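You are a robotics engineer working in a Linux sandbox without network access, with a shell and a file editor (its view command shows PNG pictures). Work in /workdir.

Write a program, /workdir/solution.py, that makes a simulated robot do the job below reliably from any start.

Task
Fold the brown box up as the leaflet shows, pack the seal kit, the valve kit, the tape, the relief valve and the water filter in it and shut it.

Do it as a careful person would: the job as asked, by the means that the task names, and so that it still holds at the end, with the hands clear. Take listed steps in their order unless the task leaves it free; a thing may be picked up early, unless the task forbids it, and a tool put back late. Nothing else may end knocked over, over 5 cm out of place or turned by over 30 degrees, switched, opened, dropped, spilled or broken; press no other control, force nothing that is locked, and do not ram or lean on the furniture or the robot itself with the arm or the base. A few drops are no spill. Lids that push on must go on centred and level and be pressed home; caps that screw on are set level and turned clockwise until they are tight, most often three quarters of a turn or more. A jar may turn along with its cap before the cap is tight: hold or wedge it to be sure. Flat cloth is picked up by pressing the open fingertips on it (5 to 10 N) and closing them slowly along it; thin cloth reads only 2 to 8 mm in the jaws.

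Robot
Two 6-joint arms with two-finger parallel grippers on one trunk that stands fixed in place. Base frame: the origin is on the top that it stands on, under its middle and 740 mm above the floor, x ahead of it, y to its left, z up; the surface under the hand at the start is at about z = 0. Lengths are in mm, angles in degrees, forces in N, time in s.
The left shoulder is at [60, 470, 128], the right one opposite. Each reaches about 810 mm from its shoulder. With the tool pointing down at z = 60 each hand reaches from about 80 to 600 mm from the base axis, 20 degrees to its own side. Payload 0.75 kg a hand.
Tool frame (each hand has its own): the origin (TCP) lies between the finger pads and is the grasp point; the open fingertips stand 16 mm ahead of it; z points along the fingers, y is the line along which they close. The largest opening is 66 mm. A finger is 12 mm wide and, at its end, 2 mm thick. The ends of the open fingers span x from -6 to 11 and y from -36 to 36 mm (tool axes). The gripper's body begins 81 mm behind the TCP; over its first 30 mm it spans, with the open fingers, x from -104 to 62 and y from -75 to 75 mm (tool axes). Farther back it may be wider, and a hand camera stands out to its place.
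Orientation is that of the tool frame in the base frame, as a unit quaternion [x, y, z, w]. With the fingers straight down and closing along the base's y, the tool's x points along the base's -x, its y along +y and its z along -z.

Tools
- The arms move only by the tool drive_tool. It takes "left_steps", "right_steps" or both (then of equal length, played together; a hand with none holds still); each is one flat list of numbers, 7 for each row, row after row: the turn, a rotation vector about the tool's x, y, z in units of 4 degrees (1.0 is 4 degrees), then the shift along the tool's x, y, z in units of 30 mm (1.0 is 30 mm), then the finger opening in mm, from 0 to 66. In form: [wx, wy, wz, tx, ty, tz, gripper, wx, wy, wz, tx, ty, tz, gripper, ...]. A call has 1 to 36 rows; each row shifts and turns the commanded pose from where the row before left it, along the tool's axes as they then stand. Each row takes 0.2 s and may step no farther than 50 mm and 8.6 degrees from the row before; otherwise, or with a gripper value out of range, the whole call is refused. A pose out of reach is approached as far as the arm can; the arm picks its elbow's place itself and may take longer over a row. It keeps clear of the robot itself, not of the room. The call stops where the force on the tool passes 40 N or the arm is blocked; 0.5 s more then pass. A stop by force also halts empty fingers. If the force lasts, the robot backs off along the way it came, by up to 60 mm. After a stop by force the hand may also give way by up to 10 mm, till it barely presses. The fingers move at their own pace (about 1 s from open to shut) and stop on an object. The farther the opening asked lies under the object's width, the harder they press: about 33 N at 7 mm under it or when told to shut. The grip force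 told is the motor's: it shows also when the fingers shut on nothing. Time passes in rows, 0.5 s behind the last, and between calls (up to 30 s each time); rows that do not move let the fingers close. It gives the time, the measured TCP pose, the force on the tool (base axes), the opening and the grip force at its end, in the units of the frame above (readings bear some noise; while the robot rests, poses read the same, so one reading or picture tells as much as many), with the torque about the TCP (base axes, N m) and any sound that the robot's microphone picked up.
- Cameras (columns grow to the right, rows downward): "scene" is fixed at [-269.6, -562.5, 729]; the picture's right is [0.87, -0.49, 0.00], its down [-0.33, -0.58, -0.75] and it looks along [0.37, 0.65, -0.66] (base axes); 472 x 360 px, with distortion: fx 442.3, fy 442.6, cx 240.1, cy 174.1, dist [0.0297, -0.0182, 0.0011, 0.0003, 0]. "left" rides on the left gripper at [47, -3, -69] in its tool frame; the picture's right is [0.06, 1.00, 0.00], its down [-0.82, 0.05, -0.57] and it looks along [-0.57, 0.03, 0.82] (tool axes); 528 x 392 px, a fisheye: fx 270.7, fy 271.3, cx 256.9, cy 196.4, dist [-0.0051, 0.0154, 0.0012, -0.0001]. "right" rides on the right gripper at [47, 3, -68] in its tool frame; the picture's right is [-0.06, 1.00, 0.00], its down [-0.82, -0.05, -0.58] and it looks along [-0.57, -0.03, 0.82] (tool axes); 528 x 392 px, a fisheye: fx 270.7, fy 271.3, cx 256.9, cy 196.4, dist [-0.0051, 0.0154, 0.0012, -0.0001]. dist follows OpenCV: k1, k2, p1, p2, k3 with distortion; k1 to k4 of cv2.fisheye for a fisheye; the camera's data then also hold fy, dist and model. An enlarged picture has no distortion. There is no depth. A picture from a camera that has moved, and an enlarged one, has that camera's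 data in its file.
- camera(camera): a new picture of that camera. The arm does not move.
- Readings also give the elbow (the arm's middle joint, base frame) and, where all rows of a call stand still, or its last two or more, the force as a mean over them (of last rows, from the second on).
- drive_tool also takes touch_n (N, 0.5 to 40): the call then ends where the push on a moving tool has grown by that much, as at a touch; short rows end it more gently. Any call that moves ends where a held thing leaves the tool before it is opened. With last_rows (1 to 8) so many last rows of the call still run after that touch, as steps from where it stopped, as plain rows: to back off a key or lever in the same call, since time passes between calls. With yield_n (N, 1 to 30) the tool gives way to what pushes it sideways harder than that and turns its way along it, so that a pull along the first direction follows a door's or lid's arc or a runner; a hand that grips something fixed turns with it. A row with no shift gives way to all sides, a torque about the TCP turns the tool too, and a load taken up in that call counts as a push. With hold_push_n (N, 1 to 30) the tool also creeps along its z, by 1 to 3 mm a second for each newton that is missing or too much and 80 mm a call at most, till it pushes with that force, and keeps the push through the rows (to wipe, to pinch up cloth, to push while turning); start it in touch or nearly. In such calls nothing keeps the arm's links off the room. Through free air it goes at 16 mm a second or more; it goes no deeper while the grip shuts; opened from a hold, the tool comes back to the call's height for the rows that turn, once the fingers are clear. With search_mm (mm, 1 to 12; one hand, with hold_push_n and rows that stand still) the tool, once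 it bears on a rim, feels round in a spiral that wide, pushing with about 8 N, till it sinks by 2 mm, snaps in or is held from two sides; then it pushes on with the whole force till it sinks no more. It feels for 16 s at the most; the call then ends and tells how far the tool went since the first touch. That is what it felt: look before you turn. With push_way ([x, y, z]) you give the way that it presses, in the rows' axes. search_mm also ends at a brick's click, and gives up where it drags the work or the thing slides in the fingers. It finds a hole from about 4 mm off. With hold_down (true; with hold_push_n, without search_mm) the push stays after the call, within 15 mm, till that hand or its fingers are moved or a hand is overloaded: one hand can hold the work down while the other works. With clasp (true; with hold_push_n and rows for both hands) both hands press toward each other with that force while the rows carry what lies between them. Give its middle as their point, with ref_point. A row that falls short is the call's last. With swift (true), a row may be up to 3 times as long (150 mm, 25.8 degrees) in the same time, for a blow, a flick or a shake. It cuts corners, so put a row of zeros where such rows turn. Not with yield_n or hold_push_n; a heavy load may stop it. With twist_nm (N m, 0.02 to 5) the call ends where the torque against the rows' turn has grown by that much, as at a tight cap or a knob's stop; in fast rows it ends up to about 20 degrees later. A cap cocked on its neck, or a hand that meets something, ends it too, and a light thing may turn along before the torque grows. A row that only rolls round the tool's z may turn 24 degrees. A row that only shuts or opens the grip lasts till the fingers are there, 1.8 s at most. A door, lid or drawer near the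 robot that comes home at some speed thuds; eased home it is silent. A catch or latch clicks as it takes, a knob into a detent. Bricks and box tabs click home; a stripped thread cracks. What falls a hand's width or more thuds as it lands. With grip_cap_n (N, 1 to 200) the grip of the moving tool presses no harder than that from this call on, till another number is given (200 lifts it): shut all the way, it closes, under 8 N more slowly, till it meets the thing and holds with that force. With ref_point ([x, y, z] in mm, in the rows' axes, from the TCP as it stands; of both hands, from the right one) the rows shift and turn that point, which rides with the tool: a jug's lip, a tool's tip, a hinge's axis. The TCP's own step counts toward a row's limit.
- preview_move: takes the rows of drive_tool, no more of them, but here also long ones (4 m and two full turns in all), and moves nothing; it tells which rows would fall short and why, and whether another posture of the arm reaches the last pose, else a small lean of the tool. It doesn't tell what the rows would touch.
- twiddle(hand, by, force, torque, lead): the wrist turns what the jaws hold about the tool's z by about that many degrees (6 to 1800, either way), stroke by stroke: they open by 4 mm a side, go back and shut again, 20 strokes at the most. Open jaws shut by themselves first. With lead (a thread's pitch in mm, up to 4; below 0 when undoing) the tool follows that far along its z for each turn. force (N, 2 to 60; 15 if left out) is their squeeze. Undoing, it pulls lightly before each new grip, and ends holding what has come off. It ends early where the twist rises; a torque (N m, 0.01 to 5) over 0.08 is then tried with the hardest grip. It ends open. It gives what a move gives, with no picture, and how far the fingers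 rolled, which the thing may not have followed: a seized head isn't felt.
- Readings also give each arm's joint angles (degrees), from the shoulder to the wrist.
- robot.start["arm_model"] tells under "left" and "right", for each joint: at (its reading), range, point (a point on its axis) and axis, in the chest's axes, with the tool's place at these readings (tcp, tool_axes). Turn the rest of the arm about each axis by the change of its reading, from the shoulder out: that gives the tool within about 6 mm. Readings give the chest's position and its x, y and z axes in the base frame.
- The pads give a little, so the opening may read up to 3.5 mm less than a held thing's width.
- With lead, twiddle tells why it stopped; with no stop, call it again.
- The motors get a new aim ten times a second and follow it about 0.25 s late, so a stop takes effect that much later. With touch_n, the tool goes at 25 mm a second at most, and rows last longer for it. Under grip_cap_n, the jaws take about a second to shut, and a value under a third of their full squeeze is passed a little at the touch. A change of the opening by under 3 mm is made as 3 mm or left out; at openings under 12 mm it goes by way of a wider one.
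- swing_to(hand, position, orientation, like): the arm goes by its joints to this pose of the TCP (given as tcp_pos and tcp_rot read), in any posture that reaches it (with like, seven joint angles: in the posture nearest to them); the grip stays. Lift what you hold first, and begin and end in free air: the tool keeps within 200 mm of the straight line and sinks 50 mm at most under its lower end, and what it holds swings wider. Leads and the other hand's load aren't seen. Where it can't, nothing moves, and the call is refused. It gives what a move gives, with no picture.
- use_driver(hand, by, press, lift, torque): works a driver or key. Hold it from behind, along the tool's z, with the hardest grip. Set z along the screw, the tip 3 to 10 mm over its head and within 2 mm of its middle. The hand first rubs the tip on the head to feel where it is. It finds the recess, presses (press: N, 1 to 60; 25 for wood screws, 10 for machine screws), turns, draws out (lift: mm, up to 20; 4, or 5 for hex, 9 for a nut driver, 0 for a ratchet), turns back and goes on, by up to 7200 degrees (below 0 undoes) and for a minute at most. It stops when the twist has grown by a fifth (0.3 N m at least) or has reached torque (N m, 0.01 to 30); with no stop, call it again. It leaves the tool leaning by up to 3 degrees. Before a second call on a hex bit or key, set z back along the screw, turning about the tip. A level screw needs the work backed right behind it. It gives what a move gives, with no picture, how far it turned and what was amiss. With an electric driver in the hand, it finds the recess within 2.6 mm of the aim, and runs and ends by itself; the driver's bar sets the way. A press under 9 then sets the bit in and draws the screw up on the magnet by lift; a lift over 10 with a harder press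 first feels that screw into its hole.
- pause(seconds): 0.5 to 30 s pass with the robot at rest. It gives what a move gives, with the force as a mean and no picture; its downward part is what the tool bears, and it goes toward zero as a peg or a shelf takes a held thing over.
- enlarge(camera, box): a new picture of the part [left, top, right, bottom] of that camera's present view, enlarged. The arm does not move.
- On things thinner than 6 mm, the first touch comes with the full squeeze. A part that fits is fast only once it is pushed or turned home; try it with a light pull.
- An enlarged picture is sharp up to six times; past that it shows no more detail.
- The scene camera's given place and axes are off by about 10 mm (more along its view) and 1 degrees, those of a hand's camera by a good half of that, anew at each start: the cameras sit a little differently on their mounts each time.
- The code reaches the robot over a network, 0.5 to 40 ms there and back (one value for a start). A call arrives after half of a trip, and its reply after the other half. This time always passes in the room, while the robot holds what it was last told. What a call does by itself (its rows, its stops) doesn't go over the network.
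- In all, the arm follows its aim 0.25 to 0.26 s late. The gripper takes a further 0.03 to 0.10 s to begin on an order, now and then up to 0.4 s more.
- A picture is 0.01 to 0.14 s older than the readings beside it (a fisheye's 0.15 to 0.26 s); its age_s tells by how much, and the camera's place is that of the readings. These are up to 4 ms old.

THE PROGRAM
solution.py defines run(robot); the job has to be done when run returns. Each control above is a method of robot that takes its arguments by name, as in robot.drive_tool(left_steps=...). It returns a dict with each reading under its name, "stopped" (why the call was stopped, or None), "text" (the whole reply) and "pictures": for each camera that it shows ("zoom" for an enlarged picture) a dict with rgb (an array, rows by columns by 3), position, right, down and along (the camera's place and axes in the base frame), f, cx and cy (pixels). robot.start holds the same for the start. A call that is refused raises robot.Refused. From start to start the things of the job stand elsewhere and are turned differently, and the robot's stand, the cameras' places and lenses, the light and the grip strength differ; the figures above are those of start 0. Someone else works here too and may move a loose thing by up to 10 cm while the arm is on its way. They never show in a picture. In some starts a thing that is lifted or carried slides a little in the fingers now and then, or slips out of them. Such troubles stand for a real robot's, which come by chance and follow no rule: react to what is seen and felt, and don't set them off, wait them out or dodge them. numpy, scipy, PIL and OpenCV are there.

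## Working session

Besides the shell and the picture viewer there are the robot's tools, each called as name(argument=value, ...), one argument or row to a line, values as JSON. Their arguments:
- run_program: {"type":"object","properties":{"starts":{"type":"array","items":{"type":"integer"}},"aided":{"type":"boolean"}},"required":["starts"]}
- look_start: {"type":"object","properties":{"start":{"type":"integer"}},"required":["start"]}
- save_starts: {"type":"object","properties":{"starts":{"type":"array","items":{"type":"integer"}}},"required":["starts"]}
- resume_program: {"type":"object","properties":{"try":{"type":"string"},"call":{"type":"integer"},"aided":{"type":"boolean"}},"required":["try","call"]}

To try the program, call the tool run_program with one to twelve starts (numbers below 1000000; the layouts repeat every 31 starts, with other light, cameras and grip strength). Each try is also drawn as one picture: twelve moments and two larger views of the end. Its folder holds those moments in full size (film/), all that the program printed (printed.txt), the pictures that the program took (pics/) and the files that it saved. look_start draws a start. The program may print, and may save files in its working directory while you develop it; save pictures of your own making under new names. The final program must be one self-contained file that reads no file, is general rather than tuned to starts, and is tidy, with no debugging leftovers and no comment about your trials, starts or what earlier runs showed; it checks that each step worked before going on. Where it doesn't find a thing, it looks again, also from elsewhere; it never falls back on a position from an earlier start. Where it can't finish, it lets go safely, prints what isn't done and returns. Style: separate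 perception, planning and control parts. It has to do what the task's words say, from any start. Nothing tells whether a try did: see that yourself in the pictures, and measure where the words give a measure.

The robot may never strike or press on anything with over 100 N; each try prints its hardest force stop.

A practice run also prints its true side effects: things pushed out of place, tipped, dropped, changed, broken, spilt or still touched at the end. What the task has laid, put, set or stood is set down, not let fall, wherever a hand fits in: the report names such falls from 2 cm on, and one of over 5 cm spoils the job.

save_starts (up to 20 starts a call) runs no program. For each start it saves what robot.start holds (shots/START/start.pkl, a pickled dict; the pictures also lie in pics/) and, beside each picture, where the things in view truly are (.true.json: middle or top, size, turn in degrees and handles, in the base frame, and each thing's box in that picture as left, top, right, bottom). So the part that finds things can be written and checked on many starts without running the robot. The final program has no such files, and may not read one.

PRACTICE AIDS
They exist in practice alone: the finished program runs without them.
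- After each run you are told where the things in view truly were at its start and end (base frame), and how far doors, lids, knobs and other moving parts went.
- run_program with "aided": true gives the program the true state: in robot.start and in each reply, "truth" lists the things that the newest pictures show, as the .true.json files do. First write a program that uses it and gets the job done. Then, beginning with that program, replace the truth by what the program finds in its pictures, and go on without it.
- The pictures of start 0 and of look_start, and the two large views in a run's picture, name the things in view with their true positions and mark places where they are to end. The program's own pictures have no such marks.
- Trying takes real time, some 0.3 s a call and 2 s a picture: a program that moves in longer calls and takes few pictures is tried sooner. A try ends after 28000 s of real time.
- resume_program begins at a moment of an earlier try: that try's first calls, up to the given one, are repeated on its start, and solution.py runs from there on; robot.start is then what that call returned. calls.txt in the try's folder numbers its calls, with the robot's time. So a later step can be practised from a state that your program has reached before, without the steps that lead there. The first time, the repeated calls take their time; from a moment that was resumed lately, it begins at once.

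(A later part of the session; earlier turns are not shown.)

```bash
cd /workdir && cat src/g_cell.py; cat dev/dbg.py; cat dev/e.py
```

```text
MIDDLE = (120.0, 0.0, 0.0)      # of the part of the table that the hands reach


class Cell:
    """Both arms, the cameras and what is known of the table."""

    def __init__(self, robot):
        self.link = Link(robot)
        self.arms = {hand: Arm(self.link, hand) for hand in ("left", "right")}
        self.back, self.front = self.arms.values()      # the arms at the box's lid and at its front wall
        self.room = Room([arm.kinematics.shoulder for arm in self.arms.values()], Box(*MIDDLE))
        self.gains = dict.fromkeys(("scene", *self.arms), 1.0)
        self.scene = self.view("scene", robot.start["pictures"]["scene"])
        self.balance([self.scene], colour_gains([self.scene]))

    @property
    def box(self):
        return self.room.box

    def other(self, arm):
        return self.arms["left" if arm.hand == "right" else "right"]

    def assess(self, arm, motions, boxes=None, spared=()):
        return Planner(arm, self.room).assess(motions, boxes or [self.box], spared)

    def choose(self, arm, styles, motion, spared=()):
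        """The style of a motion that suits an arm best while the other one stays where it is."""
        merits = [Planner(arm, self.room, self.other(arm).balls()).assess([motion(style)], [self.box], spared)[0][0]
                  for style in styles]
        note("merit", round(max(merits), 1), styles[np.argmax(merits)])
        if max(merits) < -9:
            raise Trouble(f"the {arm.hand} hand has no room to work")
        return styles[np.argmax(merits)]

    def travel(self, goals):
        """Takes one arm or both through free air to their aims, by way of their rest if need be."""
        for arm, aim in goals.items():
            if aim.gap is not None and aim.gap < arm.gap - 10:
                arm.grip(aim.gap)
        if not (self.try_travel(goals)
                or self.try_travel({arm: self.resting(arm) for arm in goals}) and self.try_travel(goals)):
            raise Trouble("an arm has no free way")
        for arm in goals:
            if not arm.in_step:
                arm.swing(arm.q)

    def try_travel(self, goals):
        """Moves the arms together if they can, else in turn; tells whether there was a way."""
        joints = {arm: arm.joints_for([aim])[0] for arm, aim in goals.items()}
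        gaps = {arm: max(arm.read("finger_gap"), aim.gap or 0) for arm, aim in goals.items()}

        def steps(arm, other_balls=None):
            way = Planner(arm, self.room, other_balls).route(joints[arm], gaps[arm])
            return way and arm.steps_through(way, goals[arm].gap)

        for arm in goals:
            arm.bias = np.zeros(6)
        if len(goals) == 2:
            both = {arm: steps(arm) for arm in goals}
            if all(both.values()) and self.pass_freely(both, gaps):
                play(both)
                return True
        for first in goals:
            second = self.other(first)
            plan = {first: steps(first, second.balls())}
            if plan[first] and second in goals:
                plan[second] = steps(second, first.balls(joints[first], gaps[first]))
            if all(plan.values()):
                for arm, own in plan.items():
                    play({arm: own})
                return True
        return False

    @staticmethod
    def pass_freely(steps, gaps):
        apart = []
        for index in range(max(map(len, steps.values()))):
            (centres, radii), (other_centres, other_radii) = (
                arm.balls(own[min(index, len(own) - 1)][0], gaps[arm]) for arm, own in steps.items())
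            apart.append((cdist(centres, other_centres) - radii[:, None] - other_radii).min())
        return min(apart) > max(8, min(35, apart[0] - 2, apart[-1] - 2))

    def wait(self, seconds=0.5):
        return self.link.call("pause", seconds=seconds)["text"]

    def view(self, camera, picture=None):
        picture = picture or self.link.call("camera", camera=camera)["pictures"][camera]
        view = View(camera, picture, self.gains[camera])
        view.hands = tuple(np.concatenate(parts) for parts in zip(*(arm.balls() for arm in self.arms.values())))
        return view

    def balance(self, views, gains):
        """Corrects the colours of these views and of all that their camera takes from now on."""
        self.gains[views[0].camera] *= gains
        for view in views:
            view.rgb, view.maps = view.rgb * gains, {}

    def look(self, arm):
        """A picture by the hand's camera, with that camera's true place."""
        view = self.view(arm.hand)
        view.joints = arm.read_joints()
        view.position, view.axes = arm.errors.camera_place(arm.kinematics, view)
        return view

    def zoom(self, point, width):
        """An enlarged picture by the scene camera of so many mm round a point."""
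        scene = self.scene
        half = vec(0.5, 0.38) * width * scene.focal / np.linalg.norm(point - scene.position)
        size = vec(*scene.rgb.shape[1::-1])
        middle = np.clip(scene.project(point), np.minimum(half, size / 2), np.maximum(size - half, size / 2))
        corners = np.r_[np.maximum(middle - half, 0), np.minimum(middle + half, size)]
        reply = self.link.call("enlarge", camera="scene", box=corners.astype(int).tolist())
        view = self.view("scene", reply["pictures"]["zoom"])
        view.position, view.axes = scene.position, scene.axes @ scene.told[1].T @ view.axes
        return view

    def resting(self, arm):
        """The open hand high and drawn back to its own side."""
        toward = self.box.at(0, 0, 0) - arm.kinematics.shoulder
        return replace(arm.aim_of(vec(0.8 * atan2(toward[1], toward[0]), -28, 108, 0, 85, 0)), gap=OPEN)

    def rest(self):
        self.travel({arm: self.resting(arm) for arm in self.arms.values()})

    def let_go(self, *arms):
        """Takes the push off these hands, loosens their grip and draws them back from the work."""
        with suppress(Trouble):
            together({arm: [arm.aim.moved(ZERO, gap=None, force=force) for force in (arm.aim.force * Z, ZERO)]
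                      for arm in arms})
        for arm in arms:
            with suppress(Trouble):
                arm.load = None
                arm.grip(min(OPEN, arm.read("finger_gap") + 16), grip_cap_n=200)
                if arm.aim.point[2] < 200:
                    ways = [[arm.aim.backed(by, gap=None), arm.aim.backed(by).moved((60 - by) * Z, gap=None)]
                            for by in (45, 20, 0)]
                    arm.follow(ways[self.assess(arm, ways, spared=None)[0].argmax()])

    def survey(self):
        """Looks for blank, leaflet and board in the scene picture; tells whether all are seen."""
        box, share = search_box([self.scene], Box(*MIDDLE), 300, 180)
        if share < 0.2:
            return False
        self.room.box = fit_box([self.scene], box, {"x": 5, "y": 5, "yaw": 2}, (3,))
        self.back, self.front = sorted(self.arms.values(), key=lambda arm: -box.local(arm.kinematics.shoulder)[1])
        return self.find_furniture([self.scene])

    def find_furniture(self, views):
        """The leaflet faces the blank from its right; the board may lie anywhere."""
        beside = Placed(*self.box.at(350, -110, 0)[:2], self.box.yaw - 90)
        found = (search([(view, [LEAFLET_BORDER]) for view in views], beside, 240, 50, 20),
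                 search([(view, [BOARD_BORDER]) for view in views], Placed(*MIDDLE), 380, 90, 20))
        self.room.leaflet, self.room.board = (place if share > 0.22 else None for place, share in found)
        return bool(self.room.leaflet and self.room.board)

    def view_blank(self):
        """Pictures of the flat blank from several postures of both arms."""
        postures = []
        for arm, end in ((self.back, 1), (self.front, -1)):
            targets = [self.box.at(x, end * y, 0) for x in (-110, 0, 110) for y in (-30, 60, 130)]
            postures.append(spread_out(Planner(arm, self.room).lookouts(targets, (170, 260), 900), 5))
        views = []
        for pair in zip(*postures):
            goals = {arm: arm.aim_of(q) for arm, q in zip((self.back, self.front), pair)}
            crowded = Planner(self.back, self.room, self.front.balls(pair[1])).clearance(pair[0], OPEN)[0] < 40
            for lookers in ([[arm] for arm in goals] if crowded else [goals]):
                with suppress(Trouble):
                    self.travel({arm: goals[arm] if arm in lookers else self.resting(arm) for arm in goals})
                    self.wait()
                    views += [self.look(arm) for arm in lookers]
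        return views

    def calibrate(self, views):
        """Learns the errors of arms and hand cameras from the flat blank; tells whether all fits."""
        errors, sightings = {}, []
        for hand, arm in self.arms.items():
            own = [view for view in views if view.camera == hand]
            if len(own) < 3:
                return False
            self.balance(own, colour_gains(own))
            errors[hand] = ArmErrors(np.r_[np.zeros(9), camera_shift(own, arm.mount), ZERO])
            for view in own:
                view.position, view.axes = errors[hand].camera_place(arm.kinematics, view)
                edges = align_view(view, self.box)
                if len(edges[0]) > 40:
                    sightings.append((view, edges))
            if sum(view.camera == hand for view, _ in sightings) < 3:
                return False
        errors, box, miss = fit_arm_errors({hand: arm.kinematics for hand, arm in self.arms.items()},
                                           sightings, errors, self.box)
        note("calib", [len(edges[0]) for _, edges in sightings], round(miss, 2))
        if miss > 0.6:
            return False
        self.room.box = box
        for hand, arm in self.arms.items():
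            arm.errors = errors[hand]
            arm.swing(arm.q)
        return True

    def get_ready(self):
        """Finds the things on the table and calibrates all cameras; looks anew where that fails."""
        for _ in range(4):
            self.room.doubt = 25.0
            seen, before = self.survey(), self.scene
            for arm in self.arms.values():
                arm.swing(Planner(arm, self.room).raised(arm.q, 30))
            self.rest()
            views = self.view_blank() if seen else []
            self.rest()
            self.scene = self.view("scene")
            if seen and self.relocated([self.scene]).off(self.box) < 8 and self.calibrate(views):
                self.balance([before, self.scene], card_gains(self.scene, align_view(self.scene, self.box)))
                before.position, before.axes = self.scene.position, self.scene.axes
                self.room.doubt = 0.0
                if self.find_furniture([before, self.scene]):
                    return
        raise Trouble("the blank, the leaflet and the board are not all seen")

    def relocated(self, views):
        """The box where its silhouette is, if that is plainly not where it was taken to be."""
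        found, share = search_box(views, self.box, 110, 35)
        return found if share > max(0.1, 1.4 * search_box(views, self.box, 2, 1, 2)[1] + 0.03) else self.box

    def measure(self, doubtful=(), loose=(), slack=5.0):
        """Looks with all cameras where the box is. `doubtful` creases may stand at any angle."""
        self.wait()
        views = [self.look(arm) for arm in self.arms.values()] + [self.zoom(self.box.at(0, 30, 30), 560)]
        box = self.relocated(views)
        spreads = {"x": slack, "y": slack, "yaw": slack / 2.5, **dict.fromkeys(loose, 5.0)}
        if doubtful:
            silhouettes = Silhouettes(views)
            if "lid" in doubtful:
                box = silhouettes.scan_lid(box)
                spreads.update(dict.fromkeys(("back", "lid", "flap"), 8.0))
            for name in [name for name in doubtful if name not in spreads]:
                box = silhouettes.scan(fit_box(views, box, spreads), {name: range(0, 121, 4)})
                spreads[name] = 5.0
        self.room.box = fit_box(views, box, spreads)

    def approach(self, goals, loose=()):
        """Travels to aims at the box and makes sure that it has stayed in its place meanwhile."""
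        planned = self.box
        self.travel(goals)
        self.measure([], loose)
        if self.box.off(planned) > 12:
            raise Trouble("the box is not where it was")
        for arm in goals:
            arm.trim()

    def spot_spare(self, name, views, near, reach, needed=0.48):
        """The spare where these views show it, or None."""
        place, share = search_spare(views, name, near, reach, self.room.level(near))
        if self.room.level(place) != self.room.level(near):
            place, share = search_spare(views, name, place, 20, self.room.level(place))
        note("spot", name, views[0].camera, round(place.x), round(place.y), round(place.yaw), round(float(share), 2))
        return place if share > needed else None

    def find_spare(self, name):
        board = self.room.board
        return self.spot_spare(name, [self.zoom(board.at(0, 0, 0), 560)], board, 170) or self.hunt_spare(name)

    def hunt_spare(self, name):
        """The front hand looks for a spare from above: on the board, in the box and on the table round them."""
        arm, board = self.front, self.room.board
        shoulder = arm.kinematics.shoulder
        bearing = atan2(*(board.at(0, 0, 0) - shoulder)[1::-1])
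        around = [Placed(*(shoulder + 330 * turn(Z, bearing + by) @ X)[:2], 0) for by in (-40, 0, 40)]
        for near in (board, self.box, *around, self.box, board):
            with suppress(Trouble):
                postures = Planner(arm, self.room, self.back.balls()).lookouts([near.at(0, 0, 0)], (230, 290), 200)
                self.travel({arm: replace(arm.aim_of(spread_out(postures, 1)[0]), gap=OPEN)})
                self.wait()
                if place := self.spot_spare(name, [self.look(arm)], near, 190):
                    return place
        raise Trouble(f"the {name} is nowhere to be seen")

import pickle,time,os,traceback,builtins
np.set_printoptions(precision=1,suppress=True,linewidth=200)
VIEWS=[]; T={}; LOG=[]; CALLS=[0]; CELL=[None]; PICS=[]; SEEN=[]
def note(*a):
    with open('out.txt','a') as f: builtins.print(*a,file=f)
def _truth(r):
    if 'truth' in r: SEEN[:]=[t['name'].replace('brown box ','') for t in r['truth']]
    for t in r.get('truth',[]): T[t['name'].replace('brown box ','')]=t
_call=Link.call
def _dcall(self,name,**k):
    r=_call(self,name,**k); CALLS[0]+=1; _truth(r); c=CELL[0]
    if 'left_tcp_pos' in r:
        extra=[l for l in r['text'].split('\n') if l and not l.startswith(('time','left_','right_','chest','left joints','right joints','stops so far'))]
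        if extra and 'DRY' not in globals(): note('  !',[e[:230] for e in extra])
        if c and name=='drive_tool': LOG.append({h:(a.read_joints(),a.kinematics.inverse(*a.commanded,a.q),a.lead.copy(),a.aim.force,a.kinematics.weight_levers(a.q),len(k.get(h+'_steps',[]))//7,a.read('wrist_force')) for h,a in c.arms.items()})
    return r
Link.call=_dcall
def _wrapview(f):
    def g(self,*a,**k):
        v=f(self,*a,**k); d=dict(v.__dict__,maps={}); d['rgb']=np.round(v.rgb*np.minimum(1,255/np.maximum(v.rgb.max(-1,keepdims=True),1))).astype(np.uint8); b=self.room.box
        PICS.append((d,(b.x,b.y,b.yaw,dict(b.angles)),dict(T),list(SEEN),CALLS[0])); return v
    return g
Cell.look=_wrapview(Cell.look); Cell.zoom=_wrapview(Cell.zoom)
NAMES={'front':'front wall','rim':'wall top','inner':'inner wall','back':'back wall','flap':'lid flap','left wing':'left lid wing','right wing':'right lid wing'}
def true_angles(): return {n:T[NAMES.get(n,n)]['now'] for n in HINGES if NAMES.get(n,n) in T}
def true_box():
    b=T['brown box']; return Box(*b['centre'][:2],b['yaw']).folded(true_angles())
def short(n): return ''.join(w[0] for w in n.split()) if ' ' in n else n
def state():
    if 'brown box' not in T: return ''
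    b=T['brown box']
    return f"[{b['centre'][0]:.0f} {b['centre'][1]:.0f} {b['yaw']:.0f}"+(f" t{b['tilt']}" if b.get('tilt') else '')+"] "+' '.join(f"{short(n)}{'=' if NAMES.get(n,n) in SEEN else '~'}{a:.0f}" for n,a in true_angles().items() if abs(a)>.5 and not(true_angles().get('inner',0)>85 and n in STANDING+FRONT and abs(a-90)<3))
def show(arm,tag='',only=None):
    c=CELL[0]; B=c.box; s=state()
    if only: s=' '.join(w for w in s.split() if w[0] in '[-0123456789t' or w.replace('~','=').split('=')[0] in only.split())
    f=lambda v:' '.join(f'{x:.1f}' for x in v)
    note(f"{str(tag):6} #{CALLS[0]} {arm.hand[0]} ({f(B.local(arm.pose(arm.aim.contact).point))}) e({f(arm.miss()@B.axes)}) F({' '.join(f'{x:.0f}' for x in vec(*arm.read('wrist_force'))@B.axes)}) g{arm.read('finger_gap'):.0f}",s)
def key(r): return '_'.join(f'{v:.0f}' for v in r['left_tcp_pos']+r['right_tcp_pos'])
def _plain(o):
    if type(o).__module__==Box.__module__: return {'__c':type(o).__name__,'d':{k:_plain(v) for k,v in o.__dict__.items() if k not in('link','front','back','frames','maps')}}
    if isinstance(o,dict): return {k:_plain(v) for k,v in o.items()}
    if isinstance(o,list): return [_plain(v) for v in o]
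    return o
def _live(o):
    if isinstance(o,dict) and '__c' in o:
        x=object.__new__(globals()[o['__c']]); x.__dict__.update({k:_live(v) for k,v in o['d'].items()}); return x
    if isinstance(o,dict): return {k:_live(v) for k,v in o.items()}
    if isinstance(o,list): return [_live(v) for v in o]
    return o
def checkpoint(c,name):
    r=c.link.call('pause',seconds=0.5); note('CHECKPOINT',name,'call',CALLS[0],'t',r['time'],state())
    os.makedirs('/tmp/ck',exist_ok=True)
    pickle.dump((name,CALLS[0],_plain(c),c.front.hand,dict(T),np.r_[r['left_tcp_pos'],r['right_tcp_pos'],r['time']]),open(f"/tmp/ck/{r['time']:.1f}_{key(r)}.pkl",'wb'))
def restore(robot):
    import glob
    r=robot.start; k=np.r_[r['time'],r['left_tcp_pos'],r['right_tcp_pos']]
    f=min(glob.glob('/tmp/ck/*.pkl'),key=lambda f:np.abs(np.array([float(x) for x in f[8:-4].split('_')])-k).sum()-1e-6*os.path.getmtime(f))
    name,CALLS[0],p,fh,t,_=pickle.load(open(f,'rb')); T.update(t); c=_live(p); c.link=Link(robot)
    for a in c.arms.values(): a.link=c.link; c.link.arms.append(a); a.load=None
    c.scene.maps={}; c.front=c.arms[fh]; c.back=c.other(c.front); note('RESUMED',name,f,k); return c,name
def aided_room(c):
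    for n,a in(('box leaflet','leaflet'),('spares board','board')):
        if n in T: setattr(c.room,a,Placed(*T[n]['centre'][:2],T[n]['yaw']))
    if c.room.leaflet is None and abs(wrap(c.box.yaw))<90: c.room.leaflet=Placed(385,85,-90)
def run(robot):
    t=time.time(); _truth(robot.start)
    try:
        if robot.start['time']<1: c,name=Cell(robot),None
        else: c,name=restore(robot)
        CELL[0]=c; exp(c,name)
    except Exception: note('EXC',' < '.join(f'{f.name}:{f.lineno}' for f in traceback.extract_tb(__import__('sys').exc_info()[2])[::-1]),traceback.format_exc().strip().split(chr(10))[-1])
    finally:
        pickle.dump((LOG,PICS),open('log.pkl','wb')); note('real',round(time.time()-t),'cpu',round(time.process_time()),state())
def setup(c):
    c.get_ready(); c.off=vec(c.box.x,c.box.y,c.box.yaw)-vec(*T['brown box']['centre'][:2],T['brown box']['yaw']) if T else None
    note('ready',c.off,*[(a,vec(*astuple(getattr(c.room,a)))-(vec(*T[n]['centre'][:2],T[n]['yaw']) if n in T else 0)) for n,a in(('box leaflet','leaflet'),('spares board','board'))])
    checkpoint(c,'cal')
def trace(t): note('TROUBLE',f'#{CALLS[0]}',str(t)[:90],'|',' < '.join(f.name for f in traceback.extract_tb(t.__traceback__)[:0:-1]),state())
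from dataclasses import astuple
def inst():
    if 'DRY' in globals(): return int(os.environ.get('I',0))
    for i in range(99):
        try: os.mkdir(f'/tmp/inst/{i}'); note('instance',i); return i
        except FileExistsError: pass
_measure=Cell.measure
USE_TRUTH=False
def _dmeasure(c,doubtful=(),loose=(),*a,**k):
    if 'DRY' in globals(): return
    r=_measure(c,doubtful,loose,*a,**k); b=c.box; ta=true_angles()
    if not T: return note(f"meas #{CALLS[0]} t{c.link.readings['time']:.0f}",vec(b.x,b.y,b.yaw),*[f"{short(n)} {b.angles[n]:.0f}" for n in (*doubtful,*loose)])
    d=vec(b.x,b.y,b.yaw)-vec(*T['brown box']['centre'][:2],T['brown box']['yaw'])-c.off; d[2]=wrap(d[2])
    note(f"meas #{CALLS[0]} t{c.link.readings['time']:.0f}",d,*[f"{short(n)} {b.angles[n]:.0f}/{ta.get(n,-99):.0f}" for n in (*doubtful,*loose)])
    bad={n:ta[n] for n in (*doubtful,*loose) if NAMES.get(n,n) in SEEN and abs(ta[n]-b.angles[n])>6}
    if USE_TRUTH and bad: note('  BAD',bad); c.room.box=b.folded(bad)
    return r
Cell.measure=_dmeasure
def go(c,at,upto=99):
    if at is None: setup(c)
    j=Job(c); first=0 if at in(None,'cal') else int(at[1:])+1 if at[0]=='s' else 99
    for i,st in enumerate(j.steps()):
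        if first<=i<=upto: j.attempt(st); checkpoint(c,f's{i}')
    return j
def peek(c,arm,tag,at=(0,-40,30),w=380,only=None):
    c.zoom(c.box.at(*at),w); show(arm,tag,only)
def why(c,arm,m,box=None,spared=()):
    P=Planner(arm,c.room); box=box or c.box; out=[]
    for q,aim in zip(arm.joints_for(m),m):
        ce,ra=arm.balls(q,aim.gap or 0); nf=2*len(FINGER_BALLS)
        box=aim.box or box; oc,orr=c.other(arm).balls()
        d={'other':(cdist(ce,oc)-orr).min(1)-5-ra,'thing':c.room.things_distance(ce)-ra,'room':c.room.distance(ce)-ra,'plinth':(c.room.plinth_distance(ce)-ra)[:-LINK_BALLS],'box':np.r_[box.distance(ce[:nf],spared)+8,box.distance(ce[nf:])]-ra,'table':np.r_[np.full(nf,99),ce[nf:,2]]-ra}
        k=min(d,key=lambda k:d[k].min()); e=P.ease(q[None])[0]
        out.append((f"{k}{d[k].argmin()}:{d[k].min():.0f}" if d[k].min()<18 else '.')+(f"/e{e:.0f}" if e<-2 else ''))
    note('why',arm.hand[0],*out)
_ts=Job.take_stand
def _dts(self,styles,motion,spots,press,boxes,spared,*a):
    if os.environ.get('WHY'):
        for s in styles[:int(os.environ['WHY'])]:
            for arm in(self.cell.back,self.cell.front): why(self.cell,arm,motion(s),boxes[0])
    return _ts(self,styles,motion,spots,press,boxes,spared,*a)
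Job.take_stand=_dts
_ch=Cell.choose
def _dch(c,arm,styles,motion,spared=()):
    if os.environ.get('CH'):
        for s in styles[:int(os.environ['CH'])]: note(s); why(c,arm,motion(s),None,spared)
    return _ch(c,arm,styles,motion,spared)
Cell.choose=_dch
def exp(c,at):
    j=go(c,at,int(os.environ.get('UP',99)))
```

```bash
cd /workdir && cat src/e_planning.py
```

```text
# ======================================================================================
# Planning
# ======================================================================================

AMPLE = 18.0        # more free space than this round an arm counts for nothing
RANDOM = np.random.default_rng(0)


@dataclass(frozen=True)
class Aim:
    """The tool's point `contact` is to be at `point`, pushing with `force`; gap None keeps the grip.

    `box` is how the box stands by then, where the hand changes that.
    """
    point: np.ndarray
    tool: np.ndarray
    gap: float = None
    force: np.ndarray = field(default_factory=ZERO.copy)
    contact: np.ndarray = field(default_factory=TIP.copy)
    speed: float = None
    box: Box = None

    @property
    def tcp(self):
        return self.point - self.tool @ self.contact

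    def moved(self, shift, **changes):
        """The same aim shifted, and without force or speed of its own unless they are given."""
        return replace(self, **{"point": self.point + shift, "force": ZERO, "speed": None, **changes})

    def backed(self, by, **changes):
        """The same aim drawn back along the fingers."""
        return self.moved(-by * self.tool[:, 2], **changes)


def posture(roll, lean=0.0, toward=0.0):
    """The downward tool, rolled about the vertical, its fingers then leant toward a bearing."""
    return turn(turn(Z, toward) @ -Y, lean) @ turn(Z, roll) @ DOWN


def segment_distance(points, start, end):
    share = np.clip((points - start) @ (end - start) / ((end - start) ** 2).sum(), 0, 1)
    return np.linalg.norm(points - start - share[..., None] * (end - start), axis=-1)


def mast_distance(points):
    return np.minimum(segment_distance(points, vec(0, 0, 60), vec(-170, 0, 700)) - 36,
                      np.maximum(np.hypot(points[..., 0], points[..., 1]) - 48, points[..., 2] - 55))


@dataclass
class Room:
    """What stands on the table, as far as it is known."""
    shoulders: list
    box: Box
    leaflet: Placed = None
    board: Placed = None
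    doubt: float = 0.0      # how far leaflet and board may be from where they are taken to be

    def distance(self, points):
        """Distance from everything that must not be touched: camera mast, leaflet and spares."""
        return np.minimum(self.things_distance(points), mast_distance(points))

    def holds(self, place):
        """Whether a place lies within the walls of the box."""
        return (np.abs(self.box.local(place.at(0, 0, 0))[:2]) < (95, 72)).all()

    def level(self, place):
        """The height of what a thing at this place lies on."""
        on_board = (np.abs(self.board.local(place.at(0, 0, 0))) < BOARD).all()
        return CARD if self.holds(place) else BOARD[2] * on_board

    def things_distance(self, points):
        nearest = np.full(points.shape[:-1], 1e3)
        if self.leaflet:
            local = self.leaflet.local(points)
            face = (local - vec(0, -LEAFLET[1], 0)) @ unit(vec(0, -LEAFLET[2], LEAFLET[1] + LEAFLET_TOP))
            nearest = np.minimum(nearest, np.maximum(block_distance(local, LEAFLET * vec(-1, -1, 0), LEAFLET), face))
        for size in (BOARD, LOAD) if self.board else ():
            nearest = np.minimum(nearest, block_distance(self.board.local(points), size * vec(-1, -1, 0), size))
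        return nearest - self.doubt

    def plinth_distance(self, points):
        """Distance from the arms' own turrets and base plates."""
        nearest = np.full(points.shape[:-1], 1e3)
        for shoulder in self.shoulders:
            local = points - shoulder * vec(1, 1, 0)
            nearest = np.minimum.reduce([
                nearest, segment_distance(local, ZERO, shoulder * Z) - 66, np.linalg.norm(points - shoulder, axis=-1) - 86,
                np.maximum(np.hypot(local[..., 0], local[..., 1]) - 108, local[..., 2] - 20),
                block_distance(local, vec(-200, -55, 0), vec(0, 55, 65))])
        return nearest


class Planner:
    """Finds postures and ways for one arm among the things on the table and the other arm."""

    def __init__(self, arm, room, other_balls=None):
        self.arm, self.room, self.other_balls = arm, room, other_balls

    def clearance(self, q, gap, box=None, spared=None):
        """Free space round the arm for each row of joint angles.

        With `spared`, the fingers are at work: they may touch the table and all panels but those.
        """
        centres, radii = self.arm.balls(np.atleast_2d(q), gap)
        box, fingers = box or self.room.box, 2 * len(FINGER_BALLS)
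        free = np.minimum(centres[..., 2], box.distance(centres))
        if spared is not None:
            free[:, :fingers] = box.distance(centres[:, :fingers], spared) + 8
        free = np.minimum.reduce([free, self.room.distance(centres), mast_distance(self.arm.as_read(centres)) - 3])
        free[:, :-LINK_BALLS] = np.minimum(free, self.room.plinth_distance(centres))[:, :-LINK_BALLS]
        if self.other_balls:
            between = cdist(centres.reshape(-1, 3), self.other_balls[0]) - self.other_balls[1]
            free = np.minimum(free, between.min(1).reshape(free.shape) - 5)
        return (free - radii).min(1)

    def ease(self, q):
        """For each row of joint angles, a penalty for awkward joints, in mm of free space."""
        room = self.arm.kinematics.room(q)
        awkward = np.maximum(12 - room, 0) + np.maximum(30 - q[:, 4], 0) + np.maximum(50 - q[:, 2], 0)
        return np.where((room < 2) | (q[:, 4] < 12) | (q[:, 2] < 31), -100.0, -0.2 * awkward - 0.01 * np.abs(q[:, 3]))

    def assess(self, motions, boxes, spared=()):
        """For motions of equally many aims: their merits, and the balls that the arm sweeps."""
        count = len(motions[0])
        q = self.arm.joints_for([aim for motion in motions for aim in motion])
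        merits = self.ease(q).reshape(-1, count).min(1)
        q = q.reshape(-1, count, 6)
        merits -= 100 * (np.abs(np.diff(q, axis=1)).max((1, 2), initial=0) > 120)
        merits -= 0.01 * np.abs(q[:, 0] - self.arm.q).sum(1)
        free, swept = np.full(len(motions), AMPLE), []
        for k, aim in enumerate(motions[0]):
            gap = self.arm.gap if aim.gap is None else aim.gap
            for box in [aim.box] if aim.box else boxes:
                free = np.minimum(free, self.clearance(q[:, k], gap, box, spared))
            swept.append(self.arm.balls(q[:, k], gap))
        return merits + free, np.concatenate([c for c, _ in swept], 1), np.concatenate([r for _, r in swept])

    def route(self, goal, gap):
        """Joint angles to pass through on a free way to the goal, or None."""
        start = self.arm.q
        if self.clearance(goal, gap)[0] < -3:
            return None
        needed = min(25.0, self.clearance([start, goal], gap).min() - 2)
        ways = [[start, goal]]
        lifts = (0, 40, 90, 160, 240)
        for before, after in itertools.product(lifts, lifts):
            ways.append([start, self.raised(start, before), self.raised(goal, after), goal])
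        for _ in range(150):
            between = np.array([self.raised(start, RANDOM.uniform(0, 120)), self.raised((start + goal) / 2, 120),
                                self.raised(goal, RANDOM.uniform(0, 120))])
            between += RANDOM.normal(size=(3, 6)) * np.outer((0.2, 1, 0.2), (20, 25, 25, 15, 25, 30))
            ways.append([start, *between, goal])
        ways.sort(key=lambda way: np.linalg.norm(np.diff(way, axis=0) * vec(1, 1, 1, .3, .4, .2), axis=1).sum())
        best, most = None, -np.inf
        for way in ways:
            q = np.vstack([np.linspace(a, b, 2 + int(np.abs((b - a) * vec(1, 1, 1, .5, .5, .3)).max() / 2.5))
                           for a, b in zip(way, way[1:])])
            if self.arm.kinematics.room(q).min() < min(0, self.arm.kinematics.room(start)):
                continue
            if self.clearance(q[::5], gap).min() > most and self.clearance(q, gap).min() > most:
                best, most = way, self.clearance(q, gap).min()
                if most >= needed:
                    break
        return best if most >= min(needed, 4) else None

    def raised(self, q, height):
        """The same wrist angles with the wrist so much higher."""
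        tcp, tool = self.arm.kinematics.forward(q)
        higher = self.arm.kinematics.inverse(tcp + height * Z, tool, q)
        if self.arm.kinematics.room(higher) > 2 and higher[4] > 12:
            return higher
        return q - vec(0, height / 10, 0, 0, 0, 0)

    def lookouts(self, targets, distances, count):
        """Free postures from which the hand's camera sees one of the targets."""
        place, axes = self.arm.mount
        gaze = axes @ unit(vec(0, -0.3, 1))     # above the fingers, which fill the picture's foot
        aims = []
        for _ in range(count):
            target = targets[RANDOM.integers(len(targets))]
            away = target - self.arm.kinematics.shoulder
            bearing = atan2(away[1], away[0])
            tool = posture(bearing + RANDOM.uniform(-110, 110), RANDOM.uniform(0, 50),
                           bearing + RANDOM.uniform(-130, 130))
            aims.append(Aim(target, tool, contact=place + RANDOM.uniform(*distances) * gaze))
        q = self.arm.joints_for(aims)
        steep = np.array([(aim.tool @ gaze)[2] < -0.6 for aim in aims])
        x, y, _ = np.transpose([aim.tcp for aim in aims])
        behind_mast = (x < 30) & (y * np.sign(self.arm.kinematics.shoulder[1]) < 90)
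        q = q[steep & ~behind_mast & (self.arm.kinematics.room(q) > 10) & (q[:, 4] > 22) & (np.abs(q[:, 3]) < 70)]
        if not len(q) or self.clearance(q, OPEN).max() <= 35:
            raise Trouble(f"the {self.arm.hand} hand has nowhere to look from")
        return q[self.clearance(q, OPEN) > 35]


def spread_out(postures, count):
    """So many of the postures as unlike each other as can be, in the order of their roll."""
    scaled = postures * vec(2, 2, 2, 1.5, 1.5, 0.5)
    chosen = [np.linalg.norm(scaled - scaled.mean(0), axis=1).argmin()]
    while len(chosen) < min(count, len(postures)):
        chosen.append(cdist(scaled, scaled[chosen]).min(1).argmax())
    return sorted(postures[chosen], key=lambda q: q[5])


def best_pair(first, second):
    """Merit and indices of the best motions of two arms that keep clear of each other."""
    (merits, centres, radii), (other_merits, other_centres, other_radii) = first, second
    others = np.argsort(-other_merits)[:300]
    best = -np.inf, 0, 0
    for index in np.argsort(-merits)[:12]:
        apart = (cdist(other_centres[others].reshape(-1, 3), centres[index]) - radii).min(1)
        apart = np.minimum((apart.reshape(len(others), -1) - other_radii).min(1) - 5, AMPLE)
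        parts = np.array([np.full(len(others), merits[index]), other_merits[others], apart])
        total = parts.min(0) + 0.3 * (parts.mean(0) - parts.min(0))
        best = max(best, (total.max(), index, others[total.argmax()]))
    note("pair", round(best[0], 1), round(merits[best[1]], 1), round(other_merits[best[2]], 1))
    return best


def facing(fingers, closing):
    """The tool whose fingers point one way and close along another."""
    return np.column_stack([np.cross(closing, fingers), closing, fingers])


def across(box, panel, lean, side):
    """The tool that closes across a panel's crease, its fingers leaning toward the box's middle."""
    outward = box.axes @ vec(*PANELS[panel].outward, 0)
    return facing(-Z * cos(lean) - outward * sin(lean), side * (outward * cos(lean) - Z * sin(lean)))


def pressing_aims(box, spots, shoulder):
    """Ways to press the base down with both open fingertips at one of the spots."""
    aims = []
    for spot, lean, aside, roll in itertools.product(spots, (10, 22, 34), range(-75, 76, 25), (0, 180)):
        point = box.point("base", spot) + 4.75 * sin(lean) * Z
        toward = atan2(*(point - shoulder)[1::-1]) + aside
        aims.append(Aim(point, posture(toward + roll, lean, toward), OPEN))
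    return aims


def lever(crease, spot):
    return (spot - PANELS[crease].spot(0, 0)) @ vec(*PANELS[crease].outward, 0)


def free_edge(panel):
    return PANELS[panel].spot(PANELS[panel].width(0), 0)


def lifting_aims(box, crease, panel, side, angle, squeeze, lean, gap=0.0):
    """A finger is set on the table at a panel's edge, pressed against it and taken up with it.

    The back of the shut fingers has the best hold on an edge that lies flat; an open finger scoops up a raised one.
    """
    edge, rise = free_edge(panel), angle - box.angles[crease]
    start, outward = box.point(panel, edge), box.axes @ vec(*PANELS[panel].outward, 0)
    beside, slope = (gap / 2, 0.1) if gap else (-2.5, -0.25)
    contact = TIP + side * beside * Y + start[2] / cos(lean + 6) * vec(0, slope * side, -1)
    down = Aim(start, across(box, panel, lean, side), gap, -8 * Z - squeeze[0] * outward, contact, 10)
    aims = [down.moved((7 + start[2] * sin(lean + 6)) * outward, force=-10 * Z, speed=15), down]
    for bend in np.linspace(0, rise, 9)[1:]:
        bent = box.folded({crease: box.angles[crease] + bend})
        out, inner = bent.directions(panel)
        force = (min(1, bend / 20) * 0.8 * PANELS[crease].moment / lever(crease, edge) * inner
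                 - np.interp(bend, (5, rise), squeeze) * out)
        aims.append(replace(down, point=bent.point(panel, edge), force=force, speed=15 + 2 * start[2]))
    return aims


def pushing_aim(box, panel, along, side, lean, gap, force, overlap=14):
    """The back of a finger behind a panel's free edge."""
    out, inner = box.directions(panel)
    edge, tool = box.point(panel, PANELS[panel].spot(PANELS[panel].width(along), along)), across(box, panel, lean, side)
    back = -tool[:, 2] * cos(22) - side * tool[:, 1] * sin(22)
    up = back if back @ inner > 0 else out
    overlap = min(overlap, (edge[2] - 1) / max(up[2], 0.01))
    return Aim(edge - overlap * up, tool, gap, force, TIP - (gap / 2 + 1.3) * side * Y, box=box)


def folding_aims(box, panel, along, side, angle):
    """Shut fingers take a panel from where it stands round to the angle."""
    start, push, aims = box.angles[panel], PANELS[panel].moment / (PANELS[panel].width(along) - 10), []
    for now in np.linspace(start, angle, 10):
        bent = box.folded({panel: now})
        out, inner = bent.directions(panel)
        force = push * ((min(1, (now - start) / 25) + max(0, now - 135) / 16) * inner - max(0, 1.6 - now / 50) * out)
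        aims.append(pushing_aim(bent, panel, along, side, min(22, 11 + now / 6), 0.0, force))
    return aims


def rolling_aims(box, side):
    """One finger pushes the front wall up and takes the inner wall over and down; the other closes in behind."""
    aims = []
    for share in np.linspace(0, 1, 6):
        bent = box.folded({"front": box.angles["front"] * (1 - share) + 86 * share})
        aims.append(pushing_aim(bent, "inner", 0, side, 14, min(OPEN, 20 + 80 * share), 2 * share * bent.directions("inner")[1]))
    for bend in range(155, int(max(14, min(box.angles["rim"] + box.angles["inner"], 120))), -10)[::-1]:
        rim = min(max(bend / 2, bend - 13), 96)
        bent = box.folded({"front": 88, "rim": rim, "inner": bend - rim})
        gap = min(OPEN, box.local(bent.point("inner", PANELS["inner"].spot(42, 0)))[1] + 92 + (155 - bend) / 3)
        force = (np.interp(bend, (15, 75, 115, 155), (3, 6, 9, 7)) * bent.directions("inner")[1]
                 + np.interp(bend, (75, 115, 155), (-3, 0, -4)) * Z)
        aims.append(pushing_aim(bent, "inner", 0, side, 14 - bend / 13, gap, force, min(14, 20 - bend / 13)))
    return aims


def latching_aim(box, side, lean):
    """The fingers squeeze the double wall. As they lean further, they lift its tabs across the base."""
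    return Aim(box.at(0, -75, 14), across(box, "front", lean, side), 0.0)


def pinching_aims(box, panel, spots, inward, leans=(0, -15, 15, -30, 30)):
    """Ways to take a panel between the fingertips at one of the spots, coming in along `inward`."""
    rotation = box.frames[panel][0]
    return [Aim(box.point(panel, spot + CARD / 2 * Z), rotation @ facing(turn(Z, lean) @ inward, side * Z), 26.0)
            for spot, lean, side in itertools.product(spots, leans, (1, -1))]


def carried(aim, box, there, panel="base"):
    """The aim of a hand that holds a panel, once the box has got there."""
    (rotation, shift), (new_rotation, new_shift) = box.frames[panel], there.frames[panel]
    change = new_rotation @ rotation.T
    return Aim(change @ (aim.point - shift) + new_shift, change @ aim.tool, contact=aim.contact, box=there)


def passing(box, angles, count):
    """So many stages of the box on its way to these angles, from how it stands on."""
    return [box.folded({name: box.angles[name] + share * (angle - box.angles[name]) for name, angle in angles.items()})
            for share in np.linspace(0, 1, count)]


def creasing_aims(box, wing, side, lean):
    """The fingers come down beside a raised wing, sweep it inward astride the lid and squeeze it flat."""
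    out = PANELS[wing].outward[0]
    tool = box.frames["lid"][0] @ facing(turn(Z, -lean * out) @ -Y, side * Z)
    aims = [Aim(box.point("lid", vec(out * x, 255, z)), tool, gap, -push * out * box.axes @ X, speed=20 if push else 60)
            for x, z, gap, push in ((143, 7, 44, 0), (125, 7, 44, 0), (92, 8, 44, 4), (90, 7, 22, 3), (89, 3, 0, 2))]
    return [aims[0].backed(32)] + aims


def drawing_aims(box, along, index, bend):
    """The flap of the rocked box is pinched, bent up a little, and drawn round the back crease as the box comes level.

    The pull keeps the lid's own crease straight until the back wall stands. A little bend is then put into it,
    which leaves the lid steep enough for the hand to get at its wings.
    """
    start = box.folded({"flap": bend})
    grip = pinching_aims(start, "flap", [vec(along, 312, 0)], -Y, (0, -20, 20, -40, 40))[index]
    stages = passing(start, {"back": 88, "lid": max(box.angles["lid"], 12), "flap": -8}, 10)
    stages += passing(stages[-1], {"back": 90, "lid": 29, "flap": -18}, 3)[1:]
    aims = [carried(grip, start, there.tipped(-box.tip * level, "front"), "flap")
            for there, level in zip(stages[1:], (0, 0.1, 0.2, 0.4, 0.6, 0.8, 1, 1, 1, 1, 1))]
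    return [replace(grip, gap=OPEN)] + [replace(aim, force=pull * aim.box.directions("lid")[0])
                                        for aim, pull in zip(aims, [4] * 9 + [1, 0])]


def lowering_aims(boxes, side, lean, tilt):
    """One finger pushes the lid over from behind. The other comes down behind the back wall and keeps the box there."""
    aims = []
    for box in boxes:
        slope = box.lid_slope
        reach = np.interp(slope, (90, 130, 146, 154, 165, 180), (131, 62, 57, 62, 58, 56))
        force = np.interp(slope, (55, 100), (0, 250)) / reach * box.directions("lid")[1]
        aim = pushing_aim(box, "lid", 0, side, np.interp(slope, (50, 100, 135), (lean, 24, 35)),
                          np.interp(slope, (90, 125), (0, OPEN)), force, 153 - reach)
        aims.append(replace(aim, tool=turn(aim.tool[:, 1], side * tilt) @ aim.tool))
    return aims


def tucking_aims(boxes, tool):
    """The tip of the shut fingers on the flap's outer face."""
    return [Aim(np.maximum(box.point("flap", vec(0, 316, -2)), (-np.inf, -np.inf, 64)), tool, 50.0, box=box,
                force=(box.angles["flap"] - boxes[0].angles["flap"]) / 9 * box.directions("flap")[1]) for box in boxes]


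def taking_aim(place, z, side, gap, shoulder):
    """The hand across a thing's length, its fingertips just off the surface at height z.

    Close to its own shoulder the hand leans away from it.
    """
    away = (place.at(0, 0, 0) - shoulder) * vec(1, 1, 0)
    lean = np.clip((184 - np.linalg.norm(away)) / 1.6, 0, 14)
    tool = turn(np.cross(Z, unit(away)), lean) @ facing(-Z, side * place.axes @ Y)
    return Aim(place.at(0, 0, z + max(4.0, 1 + abs(tool[2, 1]) * gap / 2)), tool, gap)


def footprint(name, place, fingers=0.0):
    """Points over a spare, and so far out to both sides of its middle."""
    length, width, _ = SPARES[name].size
    spots = [(x * length, y * width) for x in np.linspace(-0.5, 0.5, 5) for y in np.linspace(-0.5, 0.5, 4)]
    return np.array([place.at(x, y, 0) for x, y in spots + [(0, side * (width / 2 + fingers)) for side in (1, -1)]])


def wall_room(name, place):
    """How far a spare at this place of the box's frame is out of the way of walls, wings and flap."""
    return -block_distance(footprint(name, place), vec(-89, -66, -99), vec(89, 75, 99)).max()


def free_berth(name, packed):
    """The spare's own berth, or the nearest free place if another one has come to lie there."""
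    def merit(place):
        points = footprint(name, place, 7)
        free = [block_distance(there.local(points), -vec(*SPARES[other].size) / 2, vec(*SPARES[other].size) / 2).min()
                for other, there in packed.items()]
        return min(3, wall_room(name, place), *free) - 0.02 * place.off(own)

    own = SPARES[name].berth
    if merit(own) > 0:
        return own
    return max((Placed(*place) for place in itertools.product(range(-60, 61, 6), range(-40, 49, 6), (0, 90))), key=merit)


def sliding_room(room, box, places, rising):
    """Free space round the box for each row of x, y and yaw.

    Flat card slides under the robot's feet: only the `rising` panels have to be clear of those.
    """
    points = box.local(EDGES.place(box)[0][::4])
    high = np.isin(np.array(list(PANELS))[EDGES.panel[::4]], rising)
    points = np.einsum("nij,pj->npi", turn(Z, places[:, 2]), points) + (places * vec(1, 1, 0))[:, None]
    return np.minimum.reduce([room.things_distance(points).min(1) + 4, room.distance(points[:, high]).min(1),
                              room.plinth_distance(points[:, high]).min(1), np.full(len(places), 14)])


def berth(room, wish, rising):
    """A place near the wished one where the box is clear of things."""
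    place = vec(wish.x, wish.y, wish.yaw)
    best = place
    for step, count in ((vec(5, 5, 2), 7), (vec(1.5, 1.5, 0.5), 3)):
        places = best + step * np.array(list(itertools.product(range(-count, count + 1), repeat=3)))
        free = sliding_room(room, wish, places, rising)
        best = places[(free - 0.15 * np.linalg.norm((places - place) * vec(1, 1, 3), axis=1)).argmax()]
    note("berth", best, round(sliding_room(room, wish, best[None], rising)[0]))
    return replace(wish, x=best[0], y=best[1], yaw=best[2])


def flat_berth(room, wish, side):
    """A place near the wished one where the flat blank is clear of things and a hand fits in beside its side."""
    def merit(box):
        return min(0, room.things_distance(EDGES.place(box)[0]).min() - 16,
                   room.things_distance(box.point("base", PANELS[side].ring)).min() - 62) - 0.2 * box.off(wish)

    return max((wish.moved(vec(x, y, 0)) for x in range(-48, 13, 4) for y in range(-30, 31, 6)), key=merit)


def sliding_way(room, goal, rising):
    """The places to slide the box through on the freest way to the goal."""
    start, end = (vec(box.x, box.y, box.yaw) for box in (room.box, goal))
    middles = start + (end - start) * np.array(list(itertools.product((0.5, 0, 1, 1.5), (0.5, 0.1, 0.9), (0.5, 0, 1, 1.5))))
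    free = [sliding_room(room, goal, np.r_[np.linspace(start, middle, 8), np.linspace(middle, end, 8)], rising).min()
            for middle in middles]
    middle = middles[np.argmax(np.round(free))]
    note("way", middle, round(max(free)))
    return [replace(goal, x=middle[0], y=middle[1], yaw=middle[2]), goal]
```

```bash
cd /workdir && grep -v '^calib' runs/071_start328/out.txt | cut -c1-260 | head -50; echo; grep -v '^calib' runs/071_start433/out.txt | cut -c1-300 | sed -n 8,45p
```

```text
ready [-1.   1.7  0.4] ('leaflet', array([1.8, 1.7, 0.3])) ('board', array([-0.1,  1.8,  0.1]))
CHECKPOINT cal call 32 t 70.1 [60 172 -20] 
pair 12.0 16.6 14.3
meas #39 t83 [-0.6 -0.5  0. ]
meas #44 t86 [-0.6 -1.1  0.1]
down   #45 l (167.0 1.1 0.8) e(0.2 1.1 0.8) F(-2 3 14) g0 [60 172 -20] 
  ! ['left hand out of reach, approached as far as the arm can: row 3 (row 3: the arm would meet the other arm; short by 7.0 mm and 1.0 degrees)']
  ! ['left hand out of reach, approached as far as the arm can: row 1 (row 1: the arm would meet the other arm; short by 10.0 mm and 1.0 degrees)', 'right hand out of reach, approached as far as the arm can: row 1 (row 1: the arm would meet the other arm; shor
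TROUBLE #47 a move fell short | play < play < work < lift_edge < lift_side < fold_side [60 171 -19] 
meas #56 t99 [ 0.1 -1.3  0. ] rs -2/0
pair 13.3 17.8 17.6
meas #64 t104 [ 0.1 -1.2  0. ]
meas #69 t108 [ 0.1 -0.2  0. ]
down   #70 l (168.1 -0.9 -0.7) e(1.8 -0.9 0.8) F(-1 1 14) g0 [58 171 -20] 
  ! ['stopped in row 4 (left hand): the arm was blocked (hand on something outside); the commanded pose is now the measured one']
TROUBLE #71 stopped in row 4 (left hand): the arm was blocked (hand on something outside); the command | play < work < lift_edge < lift_side < fold_side [59 171 -20] 
meas #80 t118 [-0.2 -0.6  0.2] rs -1/0
meas #89 t135 [-0.1 -0.4  0.1]
drawn  #91 l (15.2 54.8 4.7) e(-0.9 -0.7 0.9) F(-9 1 13) g66 [69 172 -19] 
meas #96 t142 [-0.1 -0.7 -0.6]
pair 12.8 16.8 11.7
meas #103 t154 [-0.4 -0.7 -0.5]
meas #108 t158 [-0.4 -0.7 -0.5]
down   #109 l (166.5 -0.5 -0.5) e(0.1 -0.5 0.7) F(-3 2 13) g0 [70 171 -19] 
push   #110 l (156.7 -1.8 -0.5) e(-3.0 -1.8 0.1) F(21 -5 -2) g0 [69 172 -19] 
lift   #111 l (136.1 -1.3 41.0) e(-5.8 -1.3 -1.0) F(13 -4 2) g0 [69 172 -19] rs=54
meas #116 t169 [-0.3 -0.5 -0.3] rs 21/23
pair 9.2 15.9 14.0
pair -63.1 -83.1 16.3
meas #122 t179 [-0.5 -0.7 -0.4]
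  ! ['left hand out of reach, approached as far as the arm can: row 18 (row 18: the arm would meet the other arm; short by 12.0 mm and 1.0 degrees)']
TROUBLE #125 a move fell short | play < work < overfold < fold_side [69 172 -19] rs=136 rbe=-3 rfe=-3
meas #134 t195 [-0.  -0.9 -0.3] rs 74/75
pair 7.2 17.6 11.5
pair -63.3 -83.4 15.8
meas #142 t205 [-0.2 -0.9 -0.4]
  ! ['left hand out of reach, approached as far as the arm can: row 10 (row 10: the arm would meet the other arm; short by 6.0 mm and 0.0 degrees)']
  ! ['left hand out of reach, approached as far as the arm can: row 1 (row 1: the arm would meet the other arm; short by 12.0 mm and 1.0 degrees)', 'right hand out of reach, approached as far as the arm can: row 1 (row 1: the arm would meet the other arm; shor
TROUBLE #146 a move fell short | play < play < work < overfold < fold_side [61 173 -19] rs=131 rbe=-1 rfe=-1
meas #155 t220 [-0.2 -0.7 -0.3] rs 75/75
meas #163 t237 [ 0.1 -0.8 -0.2]
drawn  #165 l (27.6 56.3 4.4) e(2.0 -2.0 0.6) F(-7 2 11) g66 [69 177 -20] rs=75 rbe=-1 rfe=-1
meas #170 t244 [ 0.5 -0.9 -0.1]
pair 7.0 16.5 10.4
pair -64.1 -84.4 16.5
meas #177 t258 [ 0.3 -1.  -0.1]
  ! ['left hand out of reach, approached as far as the arm can: row 10 (row 10: the arm would meet the other arm; short by 7.0 mm and 0.0 degrees)']
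  ! ['stopped in row 2 (left hand): the arm was blocked (hand on something outside); the commanded pose is now the measured one']
TROUBLE #181 stopped in row 2 (left hand): the arm was blocked (hand on something outside); the command | play < play < work < overfold < fold_side [69 177 -20] rs=132 rbe=-1 rfe=-1
EXC play:1509 < play:1518 < work:1885 < overfold:1907 < fold_side:1975 < attempt:2446 < go:2573 < exp:2600 < run:2542 <run_path>.Trouble: stopped in row 2 (left hand): the arm was blocked (hand on something outside); the commanded pose is now the measured one

lift   #44 l (122.4 -6.4 38.3) e(-19.5 -6.4 -4.7) F(5 -6 -2) g0 [96 163 -8] 
meas #49 t89 [-0.3 -0.9 -0.2] rs -0/0
down   #50 l (170.5 -2.4 1.5) e(3.8 -2.4 1.7) F(-0 2 15) g0 [96 163 -8] 
push   #51 l (158.8 -3.7 1.4) e(-1.0 -3.7 -0.1) F(21 -6 -1) g0 [95 163 -8] 
lift   #52 l (122.0 -6.3 37.4) e(-19.9 -6.3 -5.6) F(4 -5 -2) g0 [96 163 -8] 
meas #57 t101 [ 0.1 -1.  -0.3] rs -0/0
down   #58 l (167.8 -2.3 0.6) e(1.0 -2.3 0.9) F(0 0 11) g0 [96 163 -8] 
push   #59 l (160.1 -2.5 0.6) e(0.4 -2.5 -0.0) F(19 -5 -1) g0 [96 163 -8] 
lift   #60 l (121.2 -6.1 36.6) e(-20.7 -6.1 -5.6) F(3 -5 -2) g0 [96 162 -8] rs=5
meas #65 t113 [ 0.1 -0.5 -0.2] rs 5/5
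down   #66 l (170.1 -0.2 5.8) e(2.7 -0.2 1.5) F(-1 2 13) g0 [96 162 -8] rs=5
push   #67 l (159.4 -2.6 7.1) e(-0.3 -2.6 1.2) F(21 -6 -0) g0 [96 162 -8] rs=6
lift   #68 l (139.7 -3.3 43.3) e(-2.2 -3.3 0.5) F(13 -6 2) g0 [96 162 -8] rs=52
meas #73 t123 [-0.  -0.6 -0.2] rs 19/22
pair 8.7 6.6 17.9
pair -63.8 -84.1 16.4
meas #79 t128 [-0.  -1.3 -0.2]
over   #82 l (77.6 -14.7 26.5) e(6.4 0.3 7.7) F(9 2 25) g0 [94 164 -8] rs=144 rbe=-18 rfe=-18
held   #88 l (72.6 -15.1 18.2) e(1.3 -0.1 -0.6) F(11 -2 10) g0 [94 164 -8] rs=159 rbe=-72 rfe=-72
meas #93 t150 [-0.2 -1.5 -0.2] rs 93/94
CHECKPOINT s0 call 95 t 153.8 [94 165 -8] rs=94 rbe=-40 rfe=-40
berth [166.  212.    0.5] 14
way [134.8 186.2  -4.3] 14
  ! ['right hand out of reach, approached as far as the arm can: row 7 (row 7: the arm would meet the other arm; short by 27.0 mm and 5.0 degrees)']
TROUBLE #97 a move fell short | play < try_travel < travel < approach < slide_to [94 165 -8] rs=94 rbe=-40 rfe=-40
meas #105 t165 [-0.3  0.  -0.3] ls 1/0
berth [166.  212.    0.5] 14
way [134.8 187.5  -4.3] 14
  ! ['right hand out of reach, approached as far as the arm can: row 1 (row 1: the arm would meet the other arm; short by 22.0 mm and 2.0 degrees)']
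TROUBLE #108 a move fell short | play < try_travel < travel < approach < slide_to [94 165 -8] rs=94 rbe=-40 rfe=-40
meas #116 t176 [-0.3  0.  -0.3] ls 0/0
berth [166.  212.    0.5] 14
way [134.8 187.5  -4.3] 14
  ! ['right hand out of reach, approached as far as the arm can: row 1 (row 1: the arm would meet the other arm; short by 15.0 mm and 1.0 degrees)']
TROUBLE #119 a move fell short | play < try_travel < travel < approach < slide_to [94 165 -8] rs=94 rbe=-40 rfe=-40
meas #127 t187 [-0.4 -0.2 -0.3] ls 1/0
berth [166.  212.    0.5] 14
way [134.7 187.3  -4.3] 14
```

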